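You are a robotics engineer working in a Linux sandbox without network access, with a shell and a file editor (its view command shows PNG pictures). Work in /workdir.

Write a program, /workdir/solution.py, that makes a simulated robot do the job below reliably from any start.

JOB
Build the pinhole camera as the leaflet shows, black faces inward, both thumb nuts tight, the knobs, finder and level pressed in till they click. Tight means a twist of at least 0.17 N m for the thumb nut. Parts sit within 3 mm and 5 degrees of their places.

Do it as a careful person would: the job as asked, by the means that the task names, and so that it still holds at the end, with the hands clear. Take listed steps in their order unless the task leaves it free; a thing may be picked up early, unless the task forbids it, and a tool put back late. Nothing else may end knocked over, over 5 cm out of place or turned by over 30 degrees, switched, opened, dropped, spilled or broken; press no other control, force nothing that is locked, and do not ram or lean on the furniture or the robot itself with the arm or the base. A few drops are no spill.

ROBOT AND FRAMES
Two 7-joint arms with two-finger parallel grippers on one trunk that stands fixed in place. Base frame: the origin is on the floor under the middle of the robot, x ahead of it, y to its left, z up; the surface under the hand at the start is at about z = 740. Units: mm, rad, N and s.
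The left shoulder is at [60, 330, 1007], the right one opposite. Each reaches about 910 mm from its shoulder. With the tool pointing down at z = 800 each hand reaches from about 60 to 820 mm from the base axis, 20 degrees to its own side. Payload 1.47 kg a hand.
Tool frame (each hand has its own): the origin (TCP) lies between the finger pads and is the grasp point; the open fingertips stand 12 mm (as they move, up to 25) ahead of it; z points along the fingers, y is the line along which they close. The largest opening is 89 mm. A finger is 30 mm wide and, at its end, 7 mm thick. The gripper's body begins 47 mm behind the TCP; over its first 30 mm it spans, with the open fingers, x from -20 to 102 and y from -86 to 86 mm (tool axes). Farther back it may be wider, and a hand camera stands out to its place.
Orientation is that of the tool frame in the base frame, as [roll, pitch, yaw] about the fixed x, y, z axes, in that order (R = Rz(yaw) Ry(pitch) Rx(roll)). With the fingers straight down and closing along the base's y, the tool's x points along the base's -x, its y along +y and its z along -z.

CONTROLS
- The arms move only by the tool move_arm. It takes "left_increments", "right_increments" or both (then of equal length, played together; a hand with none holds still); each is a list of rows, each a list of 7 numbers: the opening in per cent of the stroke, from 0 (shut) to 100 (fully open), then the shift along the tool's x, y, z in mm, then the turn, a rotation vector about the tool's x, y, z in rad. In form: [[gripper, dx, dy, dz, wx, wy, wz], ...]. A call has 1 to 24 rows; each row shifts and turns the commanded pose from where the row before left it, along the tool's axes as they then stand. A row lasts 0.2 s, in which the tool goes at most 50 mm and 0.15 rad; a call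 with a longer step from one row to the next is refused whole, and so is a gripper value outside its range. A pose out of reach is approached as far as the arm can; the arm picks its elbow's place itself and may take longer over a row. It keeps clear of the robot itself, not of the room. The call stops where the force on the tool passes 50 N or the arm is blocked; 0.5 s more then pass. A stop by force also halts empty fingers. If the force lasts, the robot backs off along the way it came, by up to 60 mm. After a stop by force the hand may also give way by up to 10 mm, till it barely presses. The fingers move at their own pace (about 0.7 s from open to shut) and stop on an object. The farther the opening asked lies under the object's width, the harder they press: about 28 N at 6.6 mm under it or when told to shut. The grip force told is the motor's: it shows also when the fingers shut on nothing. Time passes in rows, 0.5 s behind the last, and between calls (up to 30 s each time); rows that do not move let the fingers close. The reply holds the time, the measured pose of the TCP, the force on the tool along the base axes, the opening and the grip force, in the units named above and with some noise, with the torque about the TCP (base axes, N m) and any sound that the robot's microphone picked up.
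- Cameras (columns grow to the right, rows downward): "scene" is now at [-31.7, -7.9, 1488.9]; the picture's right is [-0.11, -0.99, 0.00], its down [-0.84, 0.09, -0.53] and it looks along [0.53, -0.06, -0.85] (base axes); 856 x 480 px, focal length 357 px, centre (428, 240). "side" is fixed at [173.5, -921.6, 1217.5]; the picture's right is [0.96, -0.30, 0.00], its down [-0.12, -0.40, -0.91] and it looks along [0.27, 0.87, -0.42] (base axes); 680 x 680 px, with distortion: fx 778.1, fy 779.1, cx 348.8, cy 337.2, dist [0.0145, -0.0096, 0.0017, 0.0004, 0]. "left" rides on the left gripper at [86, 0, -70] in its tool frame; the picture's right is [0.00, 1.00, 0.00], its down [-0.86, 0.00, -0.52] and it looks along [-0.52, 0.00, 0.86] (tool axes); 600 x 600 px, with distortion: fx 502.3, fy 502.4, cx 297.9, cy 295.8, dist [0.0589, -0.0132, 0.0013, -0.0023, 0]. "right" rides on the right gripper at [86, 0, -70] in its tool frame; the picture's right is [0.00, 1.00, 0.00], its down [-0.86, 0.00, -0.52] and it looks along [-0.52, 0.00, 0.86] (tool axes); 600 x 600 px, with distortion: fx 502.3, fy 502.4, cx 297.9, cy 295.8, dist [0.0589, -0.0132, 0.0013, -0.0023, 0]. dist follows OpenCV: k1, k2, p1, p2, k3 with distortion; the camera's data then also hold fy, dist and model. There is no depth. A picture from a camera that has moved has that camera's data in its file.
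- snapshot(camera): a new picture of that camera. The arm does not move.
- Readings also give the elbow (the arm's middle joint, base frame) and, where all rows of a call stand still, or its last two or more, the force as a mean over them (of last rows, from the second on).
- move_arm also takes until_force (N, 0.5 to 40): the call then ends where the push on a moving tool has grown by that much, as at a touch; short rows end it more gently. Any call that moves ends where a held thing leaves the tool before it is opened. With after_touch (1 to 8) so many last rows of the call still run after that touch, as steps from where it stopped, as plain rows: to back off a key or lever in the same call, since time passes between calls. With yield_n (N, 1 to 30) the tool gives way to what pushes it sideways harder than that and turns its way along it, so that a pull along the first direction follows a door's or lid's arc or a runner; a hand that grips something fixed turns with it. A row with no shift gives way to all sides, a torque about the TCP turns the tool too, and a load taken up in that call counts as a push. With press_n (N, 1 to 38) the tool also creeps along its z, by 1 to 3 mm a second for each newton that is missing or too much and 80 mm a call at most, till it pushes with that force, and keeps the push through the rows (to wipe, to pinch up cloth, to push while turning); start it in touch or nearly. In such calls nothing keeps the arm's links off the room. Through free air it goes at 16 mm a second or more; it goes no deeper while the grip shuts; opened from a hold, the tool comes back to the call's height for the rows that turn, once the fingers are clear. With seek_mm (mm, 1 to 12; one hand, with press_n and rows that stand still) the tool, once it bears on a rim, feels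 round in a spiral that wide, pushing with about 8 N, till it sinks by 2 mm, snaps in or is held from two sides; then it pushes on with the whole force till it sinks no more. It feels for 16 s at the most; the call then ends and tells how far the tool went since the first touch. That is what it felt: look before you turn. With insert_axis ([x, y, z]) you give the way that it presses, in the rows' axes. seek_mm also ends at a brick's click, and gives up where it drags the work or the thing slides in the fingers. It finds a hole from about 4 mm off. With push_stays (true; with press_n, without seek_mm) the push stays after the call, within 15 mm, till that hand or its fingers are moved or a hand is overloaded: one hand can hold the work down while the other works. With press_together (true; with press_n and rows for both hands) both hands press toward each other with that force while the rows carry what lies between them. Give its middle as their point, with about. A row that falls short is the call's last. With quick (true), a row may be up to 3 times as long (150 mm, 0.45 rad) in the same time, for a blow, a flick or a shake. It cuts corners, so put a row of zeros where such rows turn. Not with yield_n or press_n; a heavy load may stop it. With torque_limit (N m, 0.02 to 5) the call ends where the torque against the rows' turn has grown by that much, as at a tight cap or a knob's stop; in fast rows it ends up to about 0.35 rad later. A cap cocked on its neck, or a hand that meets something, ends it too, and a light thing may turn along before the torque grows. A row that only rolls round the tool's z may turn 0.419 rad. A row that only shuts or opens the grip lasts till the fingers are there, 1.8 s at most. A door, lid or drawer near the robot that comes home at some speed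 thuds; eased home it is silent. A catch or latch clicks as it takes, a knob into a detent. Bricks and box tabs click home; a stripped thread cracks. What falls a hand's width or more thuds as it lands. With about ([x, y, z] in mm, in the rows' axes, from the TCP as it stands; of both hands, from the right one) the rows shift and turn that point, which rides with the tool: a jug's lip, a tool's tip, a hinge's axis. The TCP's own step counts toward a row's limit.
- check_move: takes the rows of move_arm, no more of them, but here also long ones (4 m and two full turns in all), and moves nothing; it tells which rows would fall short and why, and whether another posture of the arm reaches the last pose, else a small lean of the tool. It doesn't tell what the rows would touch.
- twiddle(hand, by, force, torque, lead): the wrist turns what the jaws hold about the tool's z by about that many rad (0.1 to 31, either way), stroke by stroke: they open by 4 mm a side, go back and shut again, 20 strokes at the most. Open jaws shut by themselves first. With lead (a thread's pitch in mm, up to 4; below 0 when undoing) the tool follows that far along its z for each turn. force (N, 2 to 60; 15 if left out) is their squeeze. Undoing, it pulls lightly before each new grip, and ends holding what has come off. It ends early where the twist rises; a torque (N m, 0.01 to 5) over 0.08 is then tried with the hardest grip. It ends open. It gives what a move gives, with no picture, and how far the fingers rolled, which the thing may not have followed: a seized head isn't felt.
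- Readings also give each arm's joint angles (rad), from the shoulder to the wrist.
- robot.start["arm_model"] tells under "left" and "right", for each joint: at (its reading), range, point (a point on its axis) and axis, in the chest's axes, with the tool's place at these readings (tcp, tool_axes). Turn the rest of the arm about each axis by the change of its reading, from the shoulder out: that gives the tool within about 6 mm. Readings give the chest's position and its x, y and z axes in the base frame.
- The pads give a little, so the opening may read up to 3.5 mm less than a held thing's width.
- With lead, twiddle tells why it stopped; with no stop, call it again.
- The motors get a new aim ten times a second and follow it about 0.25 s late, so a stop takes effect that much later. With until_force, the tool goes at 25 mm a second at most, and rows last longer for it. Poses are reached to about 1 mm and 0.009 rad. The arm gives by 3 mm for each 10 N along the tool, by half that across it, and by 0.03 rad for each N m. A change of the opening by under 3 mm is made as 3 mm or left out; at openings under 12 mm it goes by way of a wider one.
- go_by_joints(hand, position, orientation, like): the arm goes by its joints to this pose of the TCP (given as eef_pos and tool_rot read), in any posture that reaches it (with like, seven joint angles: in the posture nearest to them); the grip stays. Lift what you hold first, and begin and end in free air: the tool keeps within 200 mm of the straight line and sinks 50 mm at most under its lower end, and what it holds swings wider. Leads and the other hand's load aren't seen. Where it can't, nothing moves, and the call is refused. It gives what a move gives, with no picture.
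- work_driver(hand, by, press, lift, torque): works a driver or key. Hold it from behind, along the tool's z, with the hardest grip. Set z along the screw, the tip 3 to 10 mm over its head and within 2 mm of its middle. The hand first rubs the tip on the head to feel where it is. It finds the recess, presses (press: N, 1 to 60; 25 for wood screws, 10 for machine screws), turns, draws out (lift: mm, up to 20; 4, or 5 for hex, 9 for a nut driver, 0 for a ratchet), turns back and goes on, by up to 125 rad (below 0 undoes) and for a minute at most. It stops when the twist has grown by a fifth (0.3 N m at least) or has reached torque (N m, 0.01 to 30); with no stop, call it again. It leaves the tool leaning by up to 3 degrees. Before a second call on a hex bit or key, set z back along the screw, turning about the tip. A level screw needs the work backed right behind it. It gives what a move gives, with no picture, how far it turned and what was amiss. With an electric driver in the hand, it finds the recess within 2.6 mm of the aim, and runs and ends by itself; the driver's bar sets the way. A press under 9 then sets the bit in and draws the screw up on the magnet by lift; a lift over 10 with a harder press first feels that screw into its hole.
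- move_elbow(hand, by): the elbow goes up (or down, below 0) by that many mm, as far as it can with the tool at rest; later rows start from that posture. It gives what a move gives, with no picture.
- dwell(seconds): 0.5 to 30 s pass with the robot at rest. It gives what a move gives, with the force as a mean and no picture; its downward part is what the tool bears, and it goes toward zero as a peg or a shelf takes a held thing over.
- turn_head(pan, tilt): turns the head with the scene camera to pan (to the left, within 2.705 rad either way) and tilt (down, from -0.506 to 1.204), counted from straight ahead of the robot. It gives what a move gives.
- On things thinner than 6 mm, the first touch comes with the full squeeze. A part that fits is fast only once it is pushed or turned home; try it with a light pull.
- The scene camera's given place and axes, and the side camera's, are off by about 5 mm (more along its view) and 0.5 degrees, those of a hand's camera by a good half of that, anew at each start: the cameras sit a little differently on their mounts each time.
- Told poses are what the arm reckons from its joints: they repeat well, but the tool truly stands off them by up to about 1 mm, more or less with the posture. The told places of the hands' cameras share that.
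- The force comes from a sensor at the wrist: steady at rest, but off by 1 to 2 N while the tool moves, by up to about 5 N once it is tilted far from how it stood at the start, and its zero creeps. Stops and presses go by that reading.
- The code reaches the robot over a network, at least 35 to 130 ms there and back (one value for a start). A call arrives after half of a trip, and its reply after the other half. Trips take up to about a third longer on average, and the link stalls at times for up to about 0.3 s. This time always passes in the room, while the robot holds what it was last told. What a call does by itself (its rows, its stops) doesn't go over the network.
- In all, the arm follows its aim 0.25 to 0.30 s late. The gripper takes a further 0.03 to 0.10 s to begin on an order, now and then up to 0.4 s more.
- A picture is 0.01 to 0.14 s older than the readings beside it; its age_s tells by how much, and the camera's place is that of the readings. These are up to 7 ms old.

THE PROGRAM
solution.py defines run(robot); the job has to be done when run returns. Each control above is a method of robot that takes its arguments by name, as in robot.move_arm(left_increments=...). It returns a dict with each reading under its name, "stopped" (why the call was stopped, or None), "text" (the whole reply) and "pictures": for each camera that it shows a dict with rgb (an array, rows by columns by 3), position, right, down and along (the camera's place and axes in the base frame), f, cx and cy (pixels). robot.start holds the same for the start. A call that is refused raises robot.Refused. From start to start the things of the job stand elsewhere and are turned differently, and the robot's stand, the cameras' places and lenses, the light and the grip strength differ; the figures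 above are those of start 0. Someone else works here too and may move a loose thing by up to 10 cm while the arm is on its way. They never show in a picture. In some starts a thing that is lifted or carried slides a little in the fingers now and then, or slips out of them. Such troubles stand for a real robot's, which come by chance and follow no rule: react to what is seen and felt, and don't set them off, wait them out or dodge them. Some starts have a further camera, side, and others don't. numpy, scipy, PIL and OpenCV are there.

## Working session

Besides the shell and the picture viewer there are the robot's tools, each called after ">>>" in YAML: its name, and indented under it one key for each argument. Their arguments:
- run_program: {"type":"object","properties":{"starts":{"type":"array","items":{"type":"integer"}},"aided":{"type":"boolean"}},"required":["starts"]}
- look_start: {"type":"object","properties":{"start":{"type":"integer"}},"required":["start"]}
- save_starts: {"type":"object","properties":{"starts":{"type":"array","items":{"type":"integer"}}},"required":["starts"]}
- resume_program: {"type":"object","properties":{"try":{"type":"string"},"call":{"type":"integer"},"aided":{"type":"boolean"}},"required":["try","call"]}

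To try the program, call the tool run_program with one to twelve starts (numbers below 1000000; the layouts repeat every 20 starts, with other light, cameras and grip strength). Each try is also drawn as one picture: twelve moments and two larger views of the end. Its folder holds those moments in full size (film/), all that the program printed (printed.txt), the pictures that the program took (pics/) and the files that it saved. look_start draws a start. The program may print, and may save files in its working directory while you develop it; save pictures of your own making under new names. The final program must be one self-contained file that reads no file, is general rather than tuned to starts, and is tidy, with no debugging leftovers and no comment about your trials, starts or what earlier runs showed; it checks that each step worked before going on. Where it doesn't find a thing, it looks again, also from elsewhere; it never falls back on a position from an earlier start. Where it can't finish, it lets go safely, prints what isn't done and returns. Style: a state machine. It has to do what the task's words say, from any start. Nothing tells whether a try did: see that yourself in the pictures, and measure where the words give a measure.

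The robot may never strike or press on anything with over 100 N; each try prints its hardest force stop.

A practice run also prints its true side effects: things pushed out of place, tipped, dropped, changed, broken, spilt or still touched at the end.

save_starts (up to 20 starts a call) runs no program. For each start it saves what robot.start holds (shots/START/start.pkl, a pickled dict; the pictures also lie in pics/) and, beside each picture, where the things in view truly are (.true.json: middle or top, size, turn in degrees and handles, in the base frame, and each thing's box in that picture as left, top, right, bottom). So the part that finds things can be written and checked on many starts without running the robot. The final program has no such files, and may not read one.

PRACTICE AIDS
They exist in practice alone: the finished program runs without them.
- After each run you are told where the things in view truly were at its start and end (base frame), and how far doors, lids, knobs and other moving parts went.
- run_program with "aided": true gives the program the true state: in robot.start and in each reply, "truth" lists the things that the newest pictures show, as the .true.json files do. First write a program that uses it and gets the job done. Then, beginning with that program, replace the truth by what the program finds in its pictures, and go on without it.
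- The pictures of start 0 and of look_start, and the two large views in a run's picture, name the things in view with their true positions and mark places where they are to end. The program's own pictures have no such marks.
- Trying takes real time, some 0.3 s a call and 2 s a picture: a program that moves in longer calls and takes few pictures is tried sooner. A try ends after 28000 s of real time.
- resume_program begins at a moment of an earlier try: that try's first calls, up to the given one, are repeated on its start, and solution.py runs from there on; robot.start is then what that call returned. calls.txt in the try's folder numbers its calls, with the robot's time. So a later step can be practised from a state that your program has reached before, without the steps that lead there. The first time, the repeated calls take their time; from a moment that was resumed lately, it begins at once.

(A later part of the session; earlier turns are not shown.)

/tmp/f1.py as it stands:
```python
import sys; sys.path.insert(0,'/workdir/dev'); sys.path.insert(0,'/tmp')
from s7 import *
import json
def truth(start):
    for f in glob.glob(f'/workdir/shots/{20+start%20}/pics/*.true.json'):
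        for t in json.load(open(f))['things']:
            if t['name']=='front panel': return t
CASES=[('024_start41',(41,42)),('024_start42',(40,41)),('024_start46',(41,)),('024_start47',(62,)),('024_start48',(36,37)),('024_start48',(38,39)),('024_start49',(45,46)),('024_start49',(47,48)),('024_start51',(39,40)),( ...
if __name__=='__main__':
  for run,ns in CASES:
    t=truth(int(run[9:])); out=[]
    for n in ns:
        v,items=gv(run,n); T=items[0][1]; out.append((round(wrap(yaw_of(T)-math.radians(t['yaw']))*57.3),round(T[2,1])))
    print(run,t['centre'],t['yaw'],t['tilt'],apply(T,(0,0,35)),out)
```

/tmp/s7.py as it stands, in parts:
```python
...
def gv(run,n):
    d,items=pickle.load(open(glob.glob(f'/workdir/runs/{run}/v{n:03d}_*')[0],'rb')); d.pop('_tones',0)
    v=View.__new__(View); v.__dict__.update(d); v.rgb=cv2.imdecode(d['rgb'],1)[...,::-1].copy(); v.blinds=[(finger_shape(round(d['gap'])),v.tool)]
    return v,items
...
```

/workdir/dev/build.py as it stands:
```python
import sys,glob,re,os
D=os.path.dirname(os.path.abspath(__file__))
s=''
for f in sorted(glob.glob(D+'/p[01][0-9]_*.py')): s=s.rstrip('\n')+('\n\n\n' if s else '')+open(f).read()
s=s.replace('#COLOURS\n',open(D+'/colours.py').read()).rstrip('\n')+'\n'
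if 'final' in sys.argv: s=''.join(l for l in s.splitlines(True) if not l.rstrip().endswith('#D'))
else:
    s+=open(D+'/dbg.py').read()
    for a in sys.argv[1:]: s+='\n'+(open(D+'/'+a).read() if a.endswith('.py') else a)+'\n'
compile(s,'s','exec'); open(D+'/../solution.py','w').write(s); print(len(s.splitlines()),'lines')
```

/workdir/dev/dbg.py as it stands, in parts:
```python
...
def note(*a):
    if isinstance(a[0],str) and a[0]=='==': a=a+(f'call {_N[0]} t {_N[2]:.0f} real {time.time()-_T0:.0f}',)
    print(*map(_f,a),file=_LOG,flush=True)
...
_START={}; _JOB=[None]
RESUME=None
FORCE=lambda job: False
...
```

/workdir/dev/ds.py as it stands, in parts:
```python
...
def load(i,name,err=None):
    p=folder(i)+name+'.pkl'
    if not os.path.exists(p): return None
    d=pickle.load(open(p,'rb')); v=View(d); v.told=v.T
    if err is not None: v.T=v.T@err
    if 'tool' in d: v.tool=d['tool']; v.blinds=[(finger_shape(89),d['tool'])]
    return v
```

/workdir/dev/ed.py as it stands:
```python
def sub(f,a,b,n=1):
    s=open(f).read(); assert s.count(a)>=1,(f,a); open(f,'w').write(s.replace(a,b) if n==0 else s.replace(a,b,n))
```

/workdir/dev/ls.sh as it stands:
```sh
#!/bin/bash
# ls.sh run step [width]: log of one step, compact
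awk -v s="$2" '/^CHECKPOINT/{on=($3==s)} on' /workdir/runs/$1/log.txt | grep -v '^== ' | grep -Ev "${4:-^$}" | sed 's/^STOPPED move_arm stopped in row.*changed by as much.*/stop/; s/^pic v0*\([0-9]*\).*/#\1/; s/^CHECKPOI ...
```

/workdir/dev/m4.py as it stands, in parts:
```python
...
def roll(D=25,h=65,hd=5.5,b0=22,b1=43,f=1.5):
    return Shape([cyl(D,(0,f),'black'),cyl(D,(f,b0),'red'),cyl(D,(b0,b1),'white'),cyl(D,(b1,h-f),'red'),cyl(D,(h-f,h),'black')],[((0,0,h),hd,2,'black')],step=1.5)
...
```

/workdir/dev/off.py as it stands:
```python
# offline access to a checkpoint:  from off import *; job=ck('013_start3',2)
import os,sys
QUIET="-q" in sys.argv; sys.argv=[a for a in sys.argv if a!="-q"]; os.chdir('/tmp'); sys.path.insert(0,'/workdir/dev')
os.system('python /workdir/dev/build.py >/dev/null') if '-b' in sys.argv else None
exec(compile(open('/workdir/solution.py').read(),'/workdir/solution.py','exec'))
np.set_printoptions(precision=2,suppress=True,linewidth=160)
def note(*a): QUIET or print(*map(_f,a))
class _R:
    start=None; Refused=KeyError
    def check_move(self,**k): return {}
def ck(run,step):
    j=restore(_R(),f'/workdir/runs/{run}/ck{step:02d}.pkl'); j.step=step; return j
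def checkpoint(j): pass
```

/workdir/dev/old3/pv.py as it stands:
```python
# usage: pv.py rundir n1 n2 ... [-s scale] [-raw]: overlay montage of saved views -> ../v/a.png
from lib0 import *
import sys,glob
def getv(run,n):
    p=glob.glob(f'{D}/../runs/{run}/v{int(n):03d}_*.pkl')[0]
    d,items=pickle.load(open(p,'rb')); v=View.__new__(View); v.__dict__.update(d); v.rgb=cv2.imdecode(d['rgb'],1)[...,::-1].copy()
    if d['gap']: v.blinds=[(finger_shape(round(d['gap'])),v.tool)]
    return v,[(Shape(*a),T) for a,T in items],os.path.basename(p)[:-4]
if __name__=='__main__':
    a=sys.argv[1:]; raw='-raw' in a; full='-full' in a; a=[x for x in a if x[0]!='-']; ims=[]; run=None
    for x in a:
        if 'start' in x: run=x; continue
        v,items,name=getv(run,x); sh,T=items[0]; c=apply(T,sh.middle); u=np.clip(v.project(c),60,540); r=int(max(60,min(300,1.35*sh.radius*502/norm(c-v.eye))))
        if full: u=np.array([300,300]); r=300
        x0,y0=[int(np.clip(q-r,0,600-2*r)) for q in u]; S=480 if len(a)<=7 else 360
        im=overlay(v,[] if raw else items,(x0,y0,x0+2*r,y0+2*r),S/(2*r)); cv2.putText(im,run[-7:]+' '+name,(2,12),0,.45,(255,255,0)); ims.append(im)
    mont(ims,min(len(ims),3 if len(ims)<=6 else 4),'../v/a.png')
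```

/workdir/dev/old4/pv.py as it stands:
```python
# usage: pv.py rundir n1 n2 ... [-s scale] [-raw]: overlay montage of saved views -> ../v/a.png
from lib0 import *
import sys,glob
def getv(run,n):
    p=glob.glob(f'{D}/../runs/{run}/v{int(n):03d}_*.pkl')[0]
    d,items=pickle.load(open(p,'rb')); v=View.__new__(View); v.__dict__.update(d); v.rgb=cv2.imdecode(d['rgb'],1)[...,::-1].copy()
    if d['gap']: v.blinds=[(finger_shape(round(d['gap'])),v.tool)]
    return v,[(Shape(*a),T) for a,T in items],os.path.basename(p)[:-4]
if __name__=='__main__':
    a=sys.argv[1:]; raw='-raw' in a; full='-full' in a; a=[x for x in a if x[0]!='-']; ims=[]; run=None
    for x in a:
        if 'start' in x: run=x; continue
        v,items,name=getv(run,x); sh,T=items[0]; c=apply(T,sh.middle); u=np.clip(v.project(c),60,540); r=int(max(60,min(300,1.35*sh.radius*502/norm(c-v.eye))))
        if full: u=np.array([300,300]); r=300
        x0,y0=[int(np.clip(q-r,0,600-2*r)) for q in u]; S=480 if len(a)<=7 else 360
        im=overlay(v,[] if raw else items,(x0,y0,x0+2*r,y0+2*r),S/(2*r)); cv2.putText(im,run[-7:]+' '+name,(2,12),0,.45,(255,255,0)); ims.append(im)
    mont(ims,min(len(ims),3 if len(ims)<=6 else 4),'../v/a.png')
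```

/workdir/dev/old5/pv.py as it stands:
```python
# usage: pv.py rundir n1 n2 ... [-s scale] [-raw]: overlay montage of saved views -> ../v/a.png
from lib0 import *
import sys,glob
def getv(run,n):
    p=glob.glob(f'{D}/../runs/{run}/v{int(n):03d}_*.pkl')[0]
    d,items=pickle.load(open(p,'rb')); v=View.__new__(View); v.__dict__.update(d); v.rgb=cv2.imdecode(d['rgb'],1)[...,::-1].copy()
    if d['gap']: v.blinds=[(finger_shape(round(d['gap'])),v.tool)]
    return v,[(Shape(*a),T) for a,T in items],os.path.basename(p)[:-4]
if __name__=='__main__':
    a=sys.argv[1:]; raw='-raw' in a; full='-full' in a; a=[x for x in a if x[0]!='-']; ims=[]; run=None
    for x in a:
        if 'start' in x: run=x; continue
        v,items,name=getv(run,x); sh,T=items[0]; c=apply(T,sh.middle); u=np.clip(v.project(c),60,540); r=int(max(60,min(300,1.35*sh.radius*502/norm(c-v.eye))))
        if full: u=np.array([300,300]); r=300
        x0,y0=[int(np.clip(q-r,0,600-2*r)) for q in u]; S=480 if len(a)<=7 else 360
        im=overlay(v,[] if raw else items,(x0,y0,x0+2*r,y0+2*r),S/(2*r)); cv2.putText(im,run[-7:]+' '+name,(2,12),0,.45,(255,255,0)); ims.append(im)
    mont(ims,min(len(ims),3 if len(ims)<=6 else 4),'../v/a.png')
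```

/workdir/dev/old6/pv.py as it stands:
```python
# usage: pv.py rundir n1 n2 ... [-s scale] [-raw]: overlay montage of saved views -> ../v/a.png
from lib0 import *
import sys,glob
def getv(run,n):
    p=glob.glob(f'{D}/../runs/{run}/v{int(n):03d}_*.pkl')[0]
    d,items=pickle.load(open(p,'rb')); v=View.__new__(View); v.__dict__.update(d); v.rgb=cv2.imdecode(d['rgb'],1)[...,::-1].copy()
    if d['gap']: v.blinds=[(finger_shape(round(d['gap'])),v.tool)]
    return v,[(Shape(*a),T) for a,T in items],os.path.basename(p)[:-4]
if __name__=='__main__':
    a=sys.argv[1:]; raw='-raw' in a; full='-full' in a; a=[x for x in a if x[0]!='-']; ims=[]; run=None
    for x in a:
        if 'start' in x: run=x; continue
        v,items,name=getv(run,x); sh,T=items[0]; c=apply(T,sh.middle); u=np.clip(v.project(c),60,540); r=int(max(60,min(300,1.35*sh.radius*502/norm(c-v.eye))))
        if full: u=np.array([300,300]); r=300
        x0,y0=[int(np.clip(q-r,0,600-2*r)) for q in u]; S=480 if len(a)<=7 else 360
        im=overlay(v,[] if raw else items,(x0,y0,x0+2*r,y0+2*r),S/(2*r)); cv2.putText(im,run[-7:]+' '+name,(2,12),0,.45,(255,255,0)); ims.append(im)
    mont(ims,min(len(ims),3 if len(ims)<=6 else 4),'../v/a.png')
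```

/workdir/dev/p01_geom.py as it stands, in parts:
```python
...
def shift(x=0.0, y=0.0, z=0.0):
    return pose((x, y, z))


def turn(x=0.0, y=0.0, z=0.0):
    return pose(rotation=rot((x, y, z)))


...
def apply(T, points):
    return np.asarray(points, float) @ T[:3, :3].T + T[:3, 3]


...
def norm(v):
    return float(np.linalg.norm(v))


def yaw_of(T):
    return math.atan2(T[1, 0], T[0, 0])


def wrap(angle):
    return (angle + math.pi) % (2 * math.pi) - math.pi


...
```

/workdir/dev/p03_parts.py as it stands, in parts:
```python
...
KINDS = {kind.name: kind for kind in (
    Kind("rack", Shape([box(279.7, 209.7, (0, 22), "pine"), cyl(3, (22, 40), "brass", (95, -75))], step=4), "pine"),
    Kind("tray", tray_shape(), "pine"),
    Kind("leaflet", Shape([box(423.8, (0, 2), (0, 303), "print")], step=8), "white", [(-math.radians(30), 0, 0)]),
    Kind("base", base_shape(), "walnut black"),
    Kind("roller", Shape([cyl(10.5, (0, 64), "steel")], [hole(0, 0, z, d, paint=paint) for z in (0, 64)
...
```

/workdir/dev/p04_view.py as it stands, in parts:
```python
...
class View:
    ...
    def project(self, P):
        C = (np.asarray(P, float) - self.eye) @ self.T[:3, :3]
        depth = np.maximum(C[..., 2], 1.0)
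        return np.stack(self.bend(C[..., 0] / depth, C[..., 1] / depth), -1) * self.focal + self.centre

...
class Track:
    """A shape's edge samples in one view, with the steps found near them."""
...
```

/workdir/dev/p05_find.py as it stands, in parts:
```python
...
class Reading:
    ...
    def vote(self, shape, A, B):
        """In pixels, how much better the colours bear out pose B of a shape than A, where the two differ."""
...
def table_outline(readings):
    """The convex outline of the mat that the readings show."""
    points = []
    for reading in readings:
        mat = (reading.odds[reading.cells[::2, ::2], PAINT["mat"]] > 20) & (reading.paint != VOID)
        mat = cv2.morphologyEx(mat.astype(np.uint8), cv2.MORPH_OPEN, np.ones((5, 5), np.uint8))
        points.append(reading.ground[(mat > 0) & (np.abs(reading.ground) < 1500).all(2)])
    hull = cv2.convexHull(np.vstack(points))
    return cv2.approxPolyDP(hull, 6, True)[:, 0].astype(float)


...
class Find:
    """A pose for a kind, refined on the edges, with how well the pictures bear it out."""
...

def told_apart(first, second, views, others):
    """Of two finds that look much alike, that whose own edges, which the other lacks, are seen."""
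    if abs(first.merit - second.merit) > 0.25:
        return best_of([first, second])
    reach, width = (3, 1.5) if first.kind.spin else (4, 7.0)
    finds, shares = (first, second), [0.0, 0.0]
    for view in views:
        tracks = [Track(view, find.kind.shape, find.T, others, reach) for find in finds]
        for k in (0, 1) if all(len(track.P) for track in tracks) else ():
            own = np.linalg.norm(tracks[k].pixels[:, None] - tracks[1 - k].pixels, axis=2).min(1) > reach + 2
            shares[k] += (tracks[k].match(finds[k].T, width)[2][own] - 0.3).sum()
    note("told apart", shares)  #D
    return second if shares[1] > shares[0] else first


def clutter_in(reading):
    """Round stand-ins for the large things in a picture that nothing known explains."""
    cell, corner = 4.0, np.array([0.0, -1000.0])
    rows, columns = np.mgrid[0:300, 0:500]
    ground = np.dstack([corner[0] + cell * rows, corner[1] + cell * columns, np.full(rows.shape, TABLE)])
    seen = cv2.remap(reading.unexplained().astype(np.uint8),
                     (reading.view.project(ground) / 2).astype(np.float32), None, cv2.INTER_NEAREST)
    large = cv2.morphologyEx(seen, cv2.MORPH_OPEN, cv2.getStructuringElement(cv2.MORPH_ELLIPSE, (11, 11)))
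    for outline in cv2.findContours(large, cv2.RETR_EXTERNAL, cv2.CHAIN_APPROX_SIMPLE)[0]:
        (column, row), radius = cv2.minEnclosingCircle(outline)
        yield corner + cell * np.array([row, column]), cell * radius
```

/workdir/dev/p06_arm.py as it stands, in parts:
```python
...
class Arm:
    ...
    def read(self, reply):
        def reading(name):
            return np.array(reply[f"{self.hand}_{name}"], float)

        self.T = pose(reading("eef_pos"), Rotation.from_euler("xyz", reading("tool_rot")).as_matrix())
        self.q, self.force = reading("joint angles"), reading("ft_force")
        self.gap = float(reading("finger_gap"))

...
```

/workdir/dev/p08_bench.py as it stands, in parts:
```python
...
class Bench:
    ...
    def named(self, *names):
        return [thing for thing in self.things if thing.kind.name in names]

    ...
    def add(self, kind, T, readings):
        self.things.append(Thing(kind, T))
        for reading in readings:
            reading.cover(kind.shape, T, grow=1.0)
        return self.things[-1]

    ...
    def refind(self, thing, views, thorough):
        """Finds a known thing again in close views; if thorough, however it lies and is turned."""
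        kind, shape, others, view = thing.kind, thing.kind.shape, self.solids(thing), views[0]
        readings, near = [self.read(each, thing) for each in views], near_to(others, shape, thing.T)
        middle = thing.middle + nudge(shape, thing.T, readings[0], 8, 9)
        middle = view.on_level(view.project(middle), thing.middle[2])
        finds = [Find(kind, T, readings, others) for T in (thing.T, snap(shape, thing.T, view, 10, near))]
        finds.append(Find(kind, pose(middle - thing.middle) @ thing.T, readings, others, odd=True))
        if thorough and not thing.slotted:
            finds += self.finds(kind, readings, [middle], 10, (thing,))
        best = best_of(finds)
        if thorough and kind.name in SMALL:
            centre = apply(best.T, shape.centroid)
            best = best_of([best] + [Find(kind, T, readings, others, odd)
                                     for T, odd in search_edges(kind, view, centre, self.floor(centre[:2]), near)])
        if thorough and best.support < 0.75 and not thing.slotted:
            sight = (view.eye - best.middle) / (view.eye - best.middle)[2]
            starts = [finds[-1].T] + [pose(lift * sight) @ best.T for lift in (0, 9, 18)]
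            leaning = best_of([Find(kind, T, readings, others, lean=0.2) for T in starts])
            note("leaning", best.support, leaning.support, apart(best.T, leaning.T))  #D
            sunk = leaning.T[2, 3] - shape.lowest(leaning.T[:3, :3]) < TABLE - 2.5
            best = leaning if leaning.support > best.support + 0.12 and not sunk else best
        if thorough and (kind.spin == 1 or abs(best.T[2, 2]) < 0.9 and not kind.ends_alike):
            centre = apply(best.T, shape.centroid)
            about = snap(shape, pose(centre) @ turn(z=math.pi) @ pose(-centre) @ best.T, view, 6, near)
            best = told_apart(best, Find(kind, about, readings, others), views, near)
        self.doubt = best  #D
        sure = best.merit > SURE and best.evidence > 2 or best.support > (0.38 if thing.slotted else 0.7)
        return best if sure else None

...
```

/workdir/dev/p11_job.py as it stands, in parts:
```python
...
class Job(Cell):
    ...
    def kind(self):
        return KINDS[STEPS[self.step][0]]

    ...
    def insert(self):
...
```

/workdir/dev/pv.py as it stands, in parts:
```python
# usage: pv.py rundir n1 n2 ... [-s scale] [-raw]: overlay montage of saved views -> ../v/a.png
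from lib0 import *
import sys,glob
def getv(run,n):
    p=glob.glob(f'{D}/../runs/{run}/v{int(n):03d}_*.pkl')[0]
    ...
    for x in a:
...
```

```bash
cd /workdir/dev; cat /tmp/reg.py; python pv.py 026_start53 120 123 132 133 99 136
```

```text
import sys; sys.path.insert(0,'/workdir/dev')
from off import *
from show import *
import glob
exec(open('/workdir/dev/lib0.py').read().split("def overlay")[1].split("def bundle")[0].join(["def overlay",""]))
def gv(p):
    d,items=pickle.load(open(p,'rb')); d.pop('_tones',0)
    v=View.__new__(View); v.__dict__.update(d); v.rgb=cv2.imdecode(d['rgb'],1)[...,::-1].copy(); v.blinds=[(finger_shape(round(d['gap'])),v.tool)]
    return v,[(Shape(*a),T) for a,T in items]
_note=note
note=lambda *a: None
ims=[]
for run in sys.argv[2:]:
    step=None; last=None
    for l in open(f'/workdir/runs/{run}/log.txt'):
        if l.startswith('CHECKPOINT'): step=int(l.split()[2])
        if l.startswith('inspect'): name=l[8:].split(' moved')[0].split(' NOT')[0]; line=l
        if l.startswith('pic') and 'inspect' in l and (sys.argv[1]=='all' or name in sys.argv[1]):
            v,it=gv(f'/workdir/runs/{run}/{l.split()[1]}.pkl')
            j=ck(run,step) if step is not None else ck('018_start5',14); b=j.bench; mid=apply(it[0][1],it[0][0].middle)
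            ths=b.named(name)
            if not ths: continue
            th=min(ths,key=lambda t:norm(t.middle-mid))
            if norm(th.middle-mid)>25: th.T=it[0][1]
            t=time.time(); b.refind(th,[v],True); f=b.doubt
            P=f.kind.shape.points; a=apply(f.T,P); o=apply(it[0][1],P); d=cKDTree(o).query(a)[0].max()
            print(len(ims),run,l.split()[1],name,'d %.1f zz %.2f merit %.2f pur %.2f sup %.2f ev %.0f t %.1f'%(d,f.T[2,2],f.merit,f.purity,f.support,f.evidence,time.time()-t),'| was',line.split('zz')[1].strip()[:26])
            u=v.project(f.middle).astype(int); r=int(1.3*f.kind.shape.radius*502/norm(f.middle-v.eye)); x0,y0=np.clip(u-r,0,600-2*r)
            im=overlay(v,[(f.kind.shape,f.T)],(x0,y0,x0+2*r,y0+2*r),240/(2*r)); cv2.putText(im,str(len(ims)),(2,14),0,.5,(255,255,0)); ims.append(im)
mont(ims,6,'/workdir/v/a.png')
```

View /workdir/v/a.png

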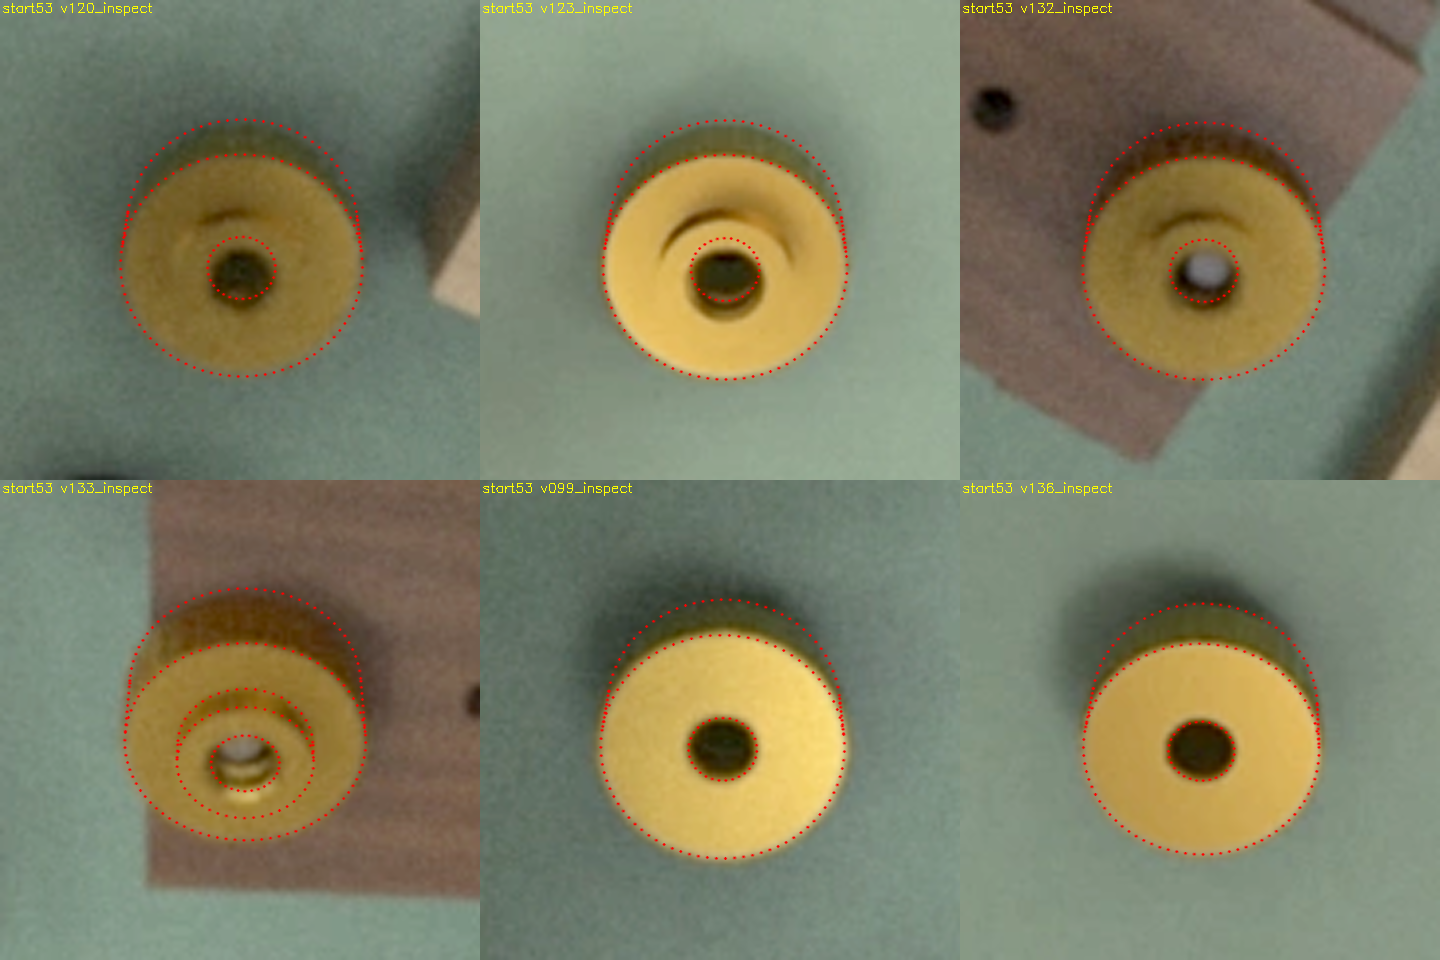

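```bash
cd /workdir/dev; sed -n '22,39p' p04_view.py; cat > /tmp/f3.py <<'E'
import sys; sys.path.insert(0,'/workdir/dev'); sys.path.insert(0,'/tmp')
from s7 import *
def rough(view,T):
    ring=np.array([[(r*math.cos(a),r*math.sin(a),14 if T[2,2]>0 else 3.3) for r in np.arange(5.2,10,0.5)] for a in np.arange(48)*math.pi/24])
    tones=cv2.remap(view.rgb[...,:2].mean(2).astype(np.float32),view.project(apply(T,ring)).astype(np.float32),None,cv2.INTER_LINEAR)
    tones=sum(np.roll(tones,k,0) for k in range(7))
    return (1-tones.min(1)/tones.max(1)).max()
res=[]
for f in sorted(glob.glob('/workdir/runs/02*/log.txt')):
    run=f.split('/')[3]; L=open(f).read().split('\n')
    for a,b in zip(L,L[1:]):
        if a.startswith(('inspect thumb nut moved','approach thumb nut moved')) and b.startswith('pic'):
            v,it=gv(run,int(b[5:8])); T=it[0][1]
            if abs(T[2,2])>0.9: res.append((round(float(rough(v,T)),2),run[2:3]+run[9:],b[5:10],round(T[2,2])))
res.sort(); print(len(res),[r[0] for r in res[::8]]); print(res[-24:])
E
python /tmp/f3.py -q
```

```text
    def tones(self):
        """The picture in linear light, smoothed a little and scaled to a middle of one."""
        smooth = cv2.GaussianBlur(LINEAR[self.rgb], (0, 0), 0.7)
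        return smooth / max(0.03, np.median(smooth[::8, ::8, 1]))

    def ridges(self):
        """For eight directions, how clear an edge with that normal is near each pixel (0 to 255)."""
        gx, gy = (cv2.Sobel(self.tones, -1, *order, scale=1 / 8) for order in ((1, 0), (0, 1)))
        xx, xy, yy = ((a * b).sum(2) for a, b in ((gx, gx), (gx, gy), (gy, gy)))
        scale = 50 / (self.tones.mean(2) + 0.06) ** 0.7
        slopes = [scale * np.sqrt(np.abs(c * c * xx + 2 * c * s * xy + s * s * yy))
                  for c, s in ((math.cos(k * math.pi / 8), math.sin(k * math.pi / 8)) for k in range(8))]
        clear = (np.maximum(slopes[k] - 1.3 * slopes[k - 4] - 1, 0) for k in range(8))
        return np.array([cv2.blur(cv2.dilate((255 * c / (c + 4)).astype(np.uint8), None), (3, 3)) for c in clear])

66 [0.04, 0.06, 0.08, 0.09, 0.09, 0.19, 0.66, 0.82, 0.96]
[(0.32, '659', '080_a', 1), (0.38, '653', '120_i', 1), (0.44, '653', '134_a', -1), (0.45, '653', '124_a', 1), (0.46, '653', '133_i', -1), (0.48, '653', '132_i', 1), (0.66, '653', '123_i', 1), (0.72, '653', '121_a', 1), (0.81, '661', '102_i', -1), (0.81, '661', '104_i', -1), (0.82, '661', '092_i', -1), (0.82, '661', '094_i', -1), (0.82, '661', '096_i', -1), (0.82, '661', '098_i', -1), (0.82, '661', '100_i', -1), (0.83, '661', '106_i', -1), (0.91, '661', '095_i', -1), (0.91, '661', '097_i', -1), (0.92, '661', '099_i', -1), (0.93, '661', '093_i', -1), (0.93, '661', '107_i', -1), (0.95, '661', '103_i', -1), (0.96, '661', '101_i', -1), (0.96, '661', '105_i', -1)]
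```

```bash
cd /workdir/dev; sed -i 's/return (1-tones.min(1)\/tones.max(1)).max()/return (1-tones[:,1:-1]\/np.minimum(np.maximum.accumulate(tones,1)[:,1:-1],np.maximum.accumulate(tones[:,::-1],1)[:,::-1][:,1:-1])).max()/; s/np.arange(5.2,10,0.5)/np.arange(4,11,0.5)/; s/print(res\[-24:\])/print([r for r in res if r[0]>0.06 and r[1]!="661"], min(r for r in res if r[3]<0))/' /tmp/f3.py; python /tmp/f3.py -q
```

```text
66 [0.0, 0.01, 0.01, 0.02, 0.03, 0.05, 0.64, 0.79, 0.82]
[(0.11, '660', '075_a', 1), (0.15, '653', '134_a', -1), (0.38, '653', '124_a', 1), (0.39, '653', '120_i', 1), (0.39, '653', '133_i', -1), (0.45, '653', '132_i', 1), (0.64, '653', '123_i', 1), (0.7, '653', '121_a', 1)] (0.15, '653', '134_a', -1)
```

```bash
cd /workdir/dev; python - <<'E'
from ed import sub
sub('p05_find.py','''def clutter_in(''','''def boss_up(T, view):
    """Whether a thumb nut that lies flat shows the shade of its boss on its upper face."""
    face = [[(r * math.cos(a), r * math.sin(a), 14 if T[2, 2] > 0 else 3.3) for r in np.arange(4, 11, 0.5)]
            for a in np.arange(48) * math.pi / 24]
    tones = cv2.remap(view.rgb[..., :2].mean(2), view.project(apply(T, face)).astype(np.float32), None, cv2.INTER_LINEAR)
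    tones = sum(np.roll(tones, k, 0) for k in range(7)) + 1
    banks = np.minimum(np.maximum.accumulate(tones, 1), np.maximum.accumulate(tones[:, ::-1], 1)[:, ::-1])
    return (tones / banks).min() < 0.8


def clutter_in(''')
sub('p08_bench.py','''        self.doubt = best  #D''','''        if thorough and kind.name == "thumb nut" and abs(best.T[2, 2]) > 0.9:
            if any(boss_up(best.T, each) for each in views) != (best.T[2, 2] < 0):
                best = Find(kind, best.T @ shift(z=shape.hi[2]) @ turn(x=math.pi), readings, others)
        self.doubt = best  #D''')
sub('p08_bench.py',"told_apart(best, Find(kind, about, readings, others), views, near)","told_apart(best, Find(kind, about, readings, others), readings, near)")
sub('p05_find.py',"def told_apart(first, second, views, others):","def told_apart(first, second, readings, others):")
sub('p05_find.py',"""    for view in views:
        tracks = [Track(view,""","""    for reading in readings:
        tracks = [Track(reading.view,""")
sub('p05_find.py','''    note("told apart", shares)  #D
''','''    votes = sum(reading.vote(first.kind.shape, first.T, second.T) for reading in readings)
    note("told apart", shares, second.support - first.support, votes)  #D
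    TOLD.append((first, second, shares[1] - shares[0], second.support - first.support, votes))  #D
''')
sub('dbg.py',"RESUME=None","RESUME=None; TOLD=[]")
E
python build.py; cat > /tmp/f4.py <<'E'
import sys; sys.path.insert(0,'/workdir/dev'); sys.path.insert(0,'/tmp')
from f1 import *
import off
def truths(start,name):
    out={}
    for f in glob.glob(f'/workdir/shots/{20+start%20}/pics/*.true.json'):
        for t in json.load(open(f))['things']:
            if t['name']==name: out[tuple(t['centre'])]=t
    return list(out.values())
res={}
for f in sorted(glob.glob('/workdir/runs/02[46]*/log.txt')):
    run=f.split('/')[3]; L=[l for l in open(f).read().split('\n')]; step=None; seen=set()
    for a,b in zip(L,L[1:]):
        if a.startswith('CHECKPOINT'): step=int(a.split()[2])
        for name in ('front panel','end block','top plate'):
            if a.startswith('inspect '+name+' moved') and b.startswith('pic') and step is not None:
                v,it=gv(run,int(b[5:8])); T=it[0][1]; j=ck(run,step); B=j.bench; kind=KINDS[name]; mid=apply(T,kind.shape.middle)
                ts=[t for t in truths(int(run[9:]),name) if norm(np.array(t['centre'])-mid)<6]
                if not ts or not B.named(name) or (step,int(b[5:8])//3) in seen and name!='front panel': continue
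                seen.add((step,int(b[5:8])//3))
                th=min(B.named(name),key=lambda t:norm(t.middle-mid)); th.T=T; th.slotted=True; TOLD.clear()
                B.refind(th,[v],True)
                if TOLD:
                    f1_,f2_,s,d,vt=TOLD[0]; k=1 if abs(wrap(yaw_of(f2_.T)-math.radians(ts[0]['yaw'])))<1.5 else -1
                    res.setdefault((name,round(abs(T[2,2]))),[]).append((round(k*s),round(100*k*d),round(k*vt)))
for k,v in res.items(): print(k,sorted(v))
E
export OMP_NUM_THREADS=1; time python /tmp/f4.py -q
```

```text
2740 lines
('top plate', 1) [(-1, 11, -148), (1, 9, -109), (2, 16, -91), (12, 3, 0), (12, 3, 0), (13, 3, 0), (13, 3, 0), (13, 3, 0), (13, 3, 0), (13, 3, 0), (13, 3, 0), (14, 3, 0), (14, 3, 0), (14, 3, 0), (14, 3, 0), (14, 3, 0), (14, 4, 0), (14, 4, 0), (14, 4, 0), (14, 4, 0), (14, 5, 0), (14, 5, 0)]
('front panel', 0) [(-6, 11, 31), (-4, 10, 47), (-4, 11, 7), (-3, 15, 0), (-2, 12, 34), (-2, 15, -18), (-1, 10, 48), (-1, 11, 66), (1, 9, 151), (1, 14, 84), (1, 17, 78), (1, 19, -46), (2, 9, 172), (2, 13, 190), (2, 14, -25), (2, 19, -42), (2, 19, -35), (2, 19, -33), (2, 19, -27), (2, 19, -25), (2, 20, -45), (2, 20, -26), (3, 13, 144), (3, 18, 81), (3, 18, 82), (3, 18, 85), (4, 12, 110), (4, 17, 82), (5, 19, 91), (6, -2, 161), (7, -5, 140), (7, -3, 143), (13, 10, 150)]
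('end block', 1) [(-52, 2, -1980), (-49, 2, -2091), (-21, 0, -439), (-19, -3, -18), (-18, -7, 5), (-17, -16, -28), (-17, -13, 0), (-17, -9, 0)]
real	2m43.911s
user	2m2.786s
sys	0m2.817s
```

```bash
cd /workdir/dev; python - <<'E'
from ed import sub
sub('p05_find.py','''    TOLD.append((first, second, shares[1] - shares[0], second.support - first.support, votes))  #D
    return second if shares[1] > shares[0] else first''','''    lead = shares[1] - shares[0] + 100 * (second.support - first.support) + votes / 25
    return second if lead > 0 else first''')
sub('p05_find.py','"""Of two finds that look much alike, that whose own edges, which the other lacks, are seen."""','"""Of two finds that look much alike, that whose own edges and colours, which the other lacks, are seen."""')
sub('dbg.py',"RESUME=None; TOLD=[]","RESUME=None")
E
python build.py; grep -n "def told_apart" -A19 p05_find.py; ./ls.sh 026_start45 11 100 'leaning|pic|STOP|host' | cut -c1-2600; echo; ./ls.sh 026_start56 11 100 'leaning|pic|STOP|host' | cut -c1-2200
```

```text
2740 lines
250:def told_apart(first, second, readings, others):
251-    """Of two finds that look much alike, that whose own edges and colours, which the other lacks, are seen."""
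252-    if abs(first.merit - second.merit) > 0.25:
253-        return best_of([first, second])
254-    reach, width = (3, 1.5) if first.kind.spin else (4, 7.0)
255-    finds, shares = (first, second), [0.0, 0.0]
256-    for reading in readings:
257-        tracks = [Track(reading.view, find.kind.shape, find.T, others, reach) for find in finds]
258-        for k in (0, 1) if all(len(track.P) for track in tracks) else ():
259-            own = np.linalg.norm(tracks[k].pixels[:, None] - tracks[1 - k].pixels, axis=2).min(1) > reach + 2
260-            shares[k] += (tracks[k].match(finds[k].T, width)[2][own] - 0.3).sum()
261-    votes = sum(reading.vote(first.kind.shape, first.T, second.T) for reading in readings)
262-    note("told apart", shares, second.support - first.support, votes)  #D
263-    lead = shares[1] - shares[0] + 100 * (second.support - first.support) + votes / 25
264-    return second if lead > 0 else first
265-
266-
267-def boss_up(T, view):
268-    """Whether a thumb nut that lies flat shows the shade of its boss on its upper face."""
269-    face = [[(r * math.cos(a), r * math.sin(a), 14 if T[2, 2] > 0 else 3.3) for r in np.arange(4, 11, 0.5)]
CK step 11 top plate call 353|told apart (9.65 -3.65)|inspect top plate moved [-1.6 -0.3 0.0] 0.07 zz 1.00 merit 1.81 0.87 0.94 -0.52|plan top plate  right 3.12 tip [0.0 0.0 -4.0] tilts 0.05 0.00 gap 72 early 8.00|approach top plate moved [0.1 0.0 0.1] 0.12 zz 1.00 merit 1.69 0.90 0.79 -0.47|gap 56.00 56 [0.4 -0.7 0.4]|load [0.1 0.1 -0.1] [-0.0 0.2] 0.85 74.62|loose [0.1 0.1 0.0] [0.0 0.1] 0.88 78.06|lead 3.47 needs 16.99|base [0.0 0.0 0.0] 0.00 0.00 0|base moved? [0.0 0.0 0.0] (0.00 0)|base [-1.1 -0.3 -0.0] 0.74 0.31 11.19|base moved? [-1.2 -0.2 -0.0] (0.31 11.82)|base [-0.3 -0.3 0.0] 0.88 0.32 19.39|base moved? [-0.3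 -0.3 0.0] (0.32 19.48)|load [0.1 -0.0 -0.0] [0.0 -0.0] 0.86 75.46|base [0.0 0.0 0.0] 0.00 0.00 0|base moved? [0.0 0.0 0.0] (0.00 0)|aligned [-0.2 0.2] [0.0 0.1 -0.2]|lowered 10.41 [-0.4 0.7] [-0.5 -0.5 3.4]|load [-0.1 0.0 -0.1] [0.0 -0.1] 0.16 -18.77|base [0.0 0.0 0.0] 0.00 0.00 0|base moved? [0.0 0.0 0.0] (0.00 0)|retry 1 missed [-0.3 0.7] aim [0.2 0.0]|lowered 9.56 [-0.1 -0.6] [1.6 -0.2 1.9]|retry 2 missed [-0.1 -0.6] aim [0.2 0.0]|lowered 9.56 [-0.1 0.4] [0.0 -0.9 2.3]|retry 3 missed [-0.1 0.4] aim [0.8 0.0]|lowered 10.06 [1.0 1.0] [0.2 1.5 3.3]|retry 4 missed [1.0 1.0] aim [0.8 0.0]|lowered 9.76 [0.7 0.5] [0.7 -3.8 2.3]|load [0.1 -0.0 -0.1] [0.0 -0.1] 0.16 -18.95|base [0.0 0.0 0.0] 0.00 0.00 0|base moved? [0.0 0.0 0.0] (0.00 0)|retry 5 missed [0.7 0.5] aim [-0.8 0.0]|lowered 9.52 [-1.2 0.6] [-0.4 -2.7 3.0]|retry 6 missed [-1.2 0.6] aim [0.8 -0.2]|lowered 9.62 [0.6 0.1] [0.9 2.0 2.9]|retry 7 missed [0.6 0.1] aim [-0.8 -0.2]|lowered 9.92 [-1.5 -1.7] [1.4 -3.7 1.1]|retry 8 missed [-1.5 -1.7] aim [-0.8 -0.2]|lowered 9.42 [-0.8 -0.1] [0.8 1.9 2.3]|base [0.1 0.7 0.0] 0.28 0.37 6.06|base moved? [-1.6 0.6 0.0] (0.37 5.10)|verify [-1.1 0.9 4.6] [0.0 -0.6 1.0] 0.30 6.77|base [-0.4 0.8 -0.0] 0.08 0.37 12.97|base moved? [-1.9 1.3 0.0] (0.69 86.54)|verify [-0.4 0.6 0.4] [0.2 -0.1 0.1] 0.36 19.03|touch 9.37|pressed 9.37 [-0.3 -1.0 1.0]|base [-0.3 0.1 0.0] 0.09 0.59 71.68|verify [-0.4 0.7 0.6] [-0.1 -0.1 0.1] 0.39 26.48|base [0.2 -0.1 0.0] -0.09 0.50 44.97|base moved? [0.2 -0.1 0.0] (0.50 45.08)|verify [-0.3 -0.1 1.5] [0.1 0.1 0.1] 0.27 -0.26|TROUBLE verify the top plate isn't seen on its seat|base [0.6 -0.6 0.0] -0.23 0.19 -37.07|base moved? [1.1 -0.5 0.0] (0.19 -34.14)|seek top plate [431.6 123.8 758.0] 1.00 1.47 0.97 0.49|told apart (1.17 -5.41)|inspect top plate moved [2.1 -7.6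 17.4] 9.57 zz 0.99 merit 1.67 0.90 0.77 -0.72|TROUBLE make_plan no way to take the top plate|told apart (4.18 -0.90)|inspect top plate moved [-0.7 0.7 0.0] 0.20 zz 0.99 me

CK step 11 top plate call 354|told apart (9.66 -3.82)|inspect top plate moved [0.4 0.1 0.1] 0.23 zz 1.00 merit 1.65 0.87 0.78 -0.51|plan top plate  right 3.10 tip [0.0 0.0 -4.0] tilts 0.20 0.00 gap 72 early 8.00|approach top plate moved [0.5 -2.4 0.0] 0.45 zz 1.00 merit 1.05 0.86 0.49 0.10|gap 56.00 56 [-0.3 -0.3 -0.2]|load [-0.4 -0.0 -0.2] [-0.0 -0.3] 0.22 -15.97|loose [2.2 -0.1 -2.6] [-0.4 0.5] 0.88 79.08|lead 95.17 needs 4.96|load [-0.2 -0.0 -0.1] [0.0 -0.1] 0.23 -15.55|load [-0.1 -0.0 0.0] [-0.1 -0.1] 0.86 76.07|lead 90.77 needs 4.95|SLID|base [0.0 0.0 0.0] 0.00 0.00 0|base moved? [0.0 0.0 0.0] (0.00 0)|base [1.8 -0.8 -0.0] 0.50 0.34 22.66|base moved? [1.8 -0.9 -0.0] (0.34 21.98)|load [-0.1 0.0 -0.0] [0.1 0.1] 0.87 77.18|base [0.0 0.0 0.0] 0.00 0.00 0|base moved? [0.0 0.0 0.0] (0.00 0)|aligned [-0.3 0.5] [-0.1 -0.1 -0.1]|lowered 19.45 [-0.9 0.7] [-0.3 -0.5 0.2]|load [-0.1 0.1 -0.0] [0.0 0.1] 0.14 -20.24|loose [-2.6 -0.0 0.0] [0.2 0.0] 0.88 79.24|lead 100.12 needs 3.93|load [0.0 0.3 -0.1] [-0.1 0.3] 0.18 -13.64|load [-0.4 0.0 -0.1] [0.0 -0.2] 0.17 -20.91|lead -6.64 needs 4.04||base [0.0 0.0 0.0] 0.00 0.00 0|base moved? [0.0 0.0 0.0] (0.00 0)|base [-0.1 -0.2 0.0] 0.09 0.32 19.32|base moved? [-0.1 -0.2 0.0] (0.32 19.02)|retry 1 missed [-1.1 1.2] aim [0.0 0.0]|lowered 10.59 [-0.8 -0.2] [-0.9 0.6 3.2]|retry 2 missed [-0.8 -0.2] aim [0.2 0.0]|lowered 10.59 [0.3 -0.1] [-1.1 2.1 4.6]|retry 3 missed [0.3 -0.1] aim [-0.2 0.5]|lowered 9.89 [-0.6 1.3] [0.0 -1.3 -0.1]|retry 4 missed [-0.6 1.3] aim [-0.2 0.2]|lowered 9.49 [-0.5 -0.1] [1.0 -0.8 2.4]|base [-0.1 0.7 -0.0] -0.26 0.24 -0.20|base moved? [-3.2 -2.2 0.0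] (0.25 -4.86)|verify [-0.2 0.7 4.9] [0.0 -0.1 1.0] 0.35 14.40|base [-0.4 0.8 0.0] -0.38 0.43 20.65|base moved? [-2.3 -0.0 0.0] (0.59 69.52)|verify [-0.3 0.5 1.3] [0.1 -0.1 -0.3] 0.29 2.87|touch 10.47|pressed 10.47 [-0.7 -0.2 0.3]|base [-0.0 -0.1 0.0] 0.18 0.64 88.72|verify [-0.1 0.1 1.1] [-0.0 -0.1 -0.6] 0.29 4.78|base [1.2 0.7 0.0] -0.18 0.53 42.58|base moved? [1.4 -0.6 0.0] (0.50 48.88)|verify [-0.2 -0.1 2.5] [0.2 -0.0 0.0] 0.31 5.63|TROUBLE verify the top plate isn't seen on its seat|base [-0.3 -0.6 0.0] 0.03 0.14 -42.99|base moved? [0.2 -0.9 0.0] (0.14 -37.80)
```

```bash
cd /workdir/runs; python - <<'E'
import glob,re,numpy as np
ev={}; acc={}; jam={}
for f in sorted(glob.glob('02[46]_start*/log.txt')):
    L=open(f).read().split('\n'); name=None; state=None; early=0; h=None; stop=False
    for i,l in enumerate(L):
        if l.startswith('CHECKPOINT'): name=' '.join(l.split()[3:-2])
        if l.startswith('plan '): early=float(l.split()[-1])
        if l.startswith('== '):
            new=l.split()[1]
            if state=='insert' and h is not None:
                if new=='unjam': jam.setdefault(name,[]).append(round(h))
                elif new=='release' and early>0: acc.setdefault(name,[]).append((round(h-early,1),stop))
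            state=new; h=None; stop=False
        if l.startswith('STOPPED'): stop=True
        if l.startswith('lowered'): h=float(l.split()[1])
        if l.startswith('base [') and state in('carry','align'): ev.setdefault(name,[]).append(float(l.split()[-1]))
for k in ev:
    a=acc.get(k,[]); j=jam.get(k,[])
    print(k,'ev',np.percentile(ev[k],[5,25,50]).round(),'| over early',sorted(x for x,s in a if x>0.5)[-6:],len(a),'| jams',{v:j.count(v) for v in sorted(set(j))})
E
```

```text
roller ev [ 1.  1. 42.] | over early [] 0 | jams {29: 1}
baffle ev [  1.   1. 115.] | over early [] 0 | jams {13: 1, 14: 3, 15: 1}
film roll ev [ 1.  1. 61.] | over early [] 0 | jams {9: 2, 10: 1}
spool ev [ 1.  1. 21.] | over early [] 22 | jams {9: 1}
end block ev [1. 1. 1.] | over early [] 0 | jams {85: 1, 87: 1}
front panel ev [ 0.  1. 47.] | over early [] 0 | jams {35: 2, 37: 1, 38: 1, 39: 1, 40: 1, 41: 1, 43: 1, 44: 1, 47: 1, 58: 2, 59: 8, 60: 1, 66: 3, 67: 2, 68: 2, 69: 5, 70: 14, 71: 2}
window panel ev [0. 0. 1.] | over early [] 0 | jams {71: 92}
pinhole plate ev [ 0.  0. 72.] | over early [0.6, 0.6, 1.0] 18 | jams {65: 13, 66: 1}
top plate ev [0. 0. 0.] | over early [0.6, 1.4, 1.5] 11 | jams {10: 9, 11: 2, 17: 3, 19: 1}
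thumb nut ev [25. 42. 66.] | over early [] 0 | jams {7: 7, 8: 7, 9: 1}
knob ev [ 8. 13. 17.] | over early [] 14 | jams {17: 1}
level ev [34. 42. 50.] | over early [2.2, 2.5] 6 | jams {4: 1, 5: 1}
finder ev [ 68.  80. 101.] | over early [0.6] 5 | jams {}
shutter ev [79. 85. 96.] | over early [] 4 | jams {}
```

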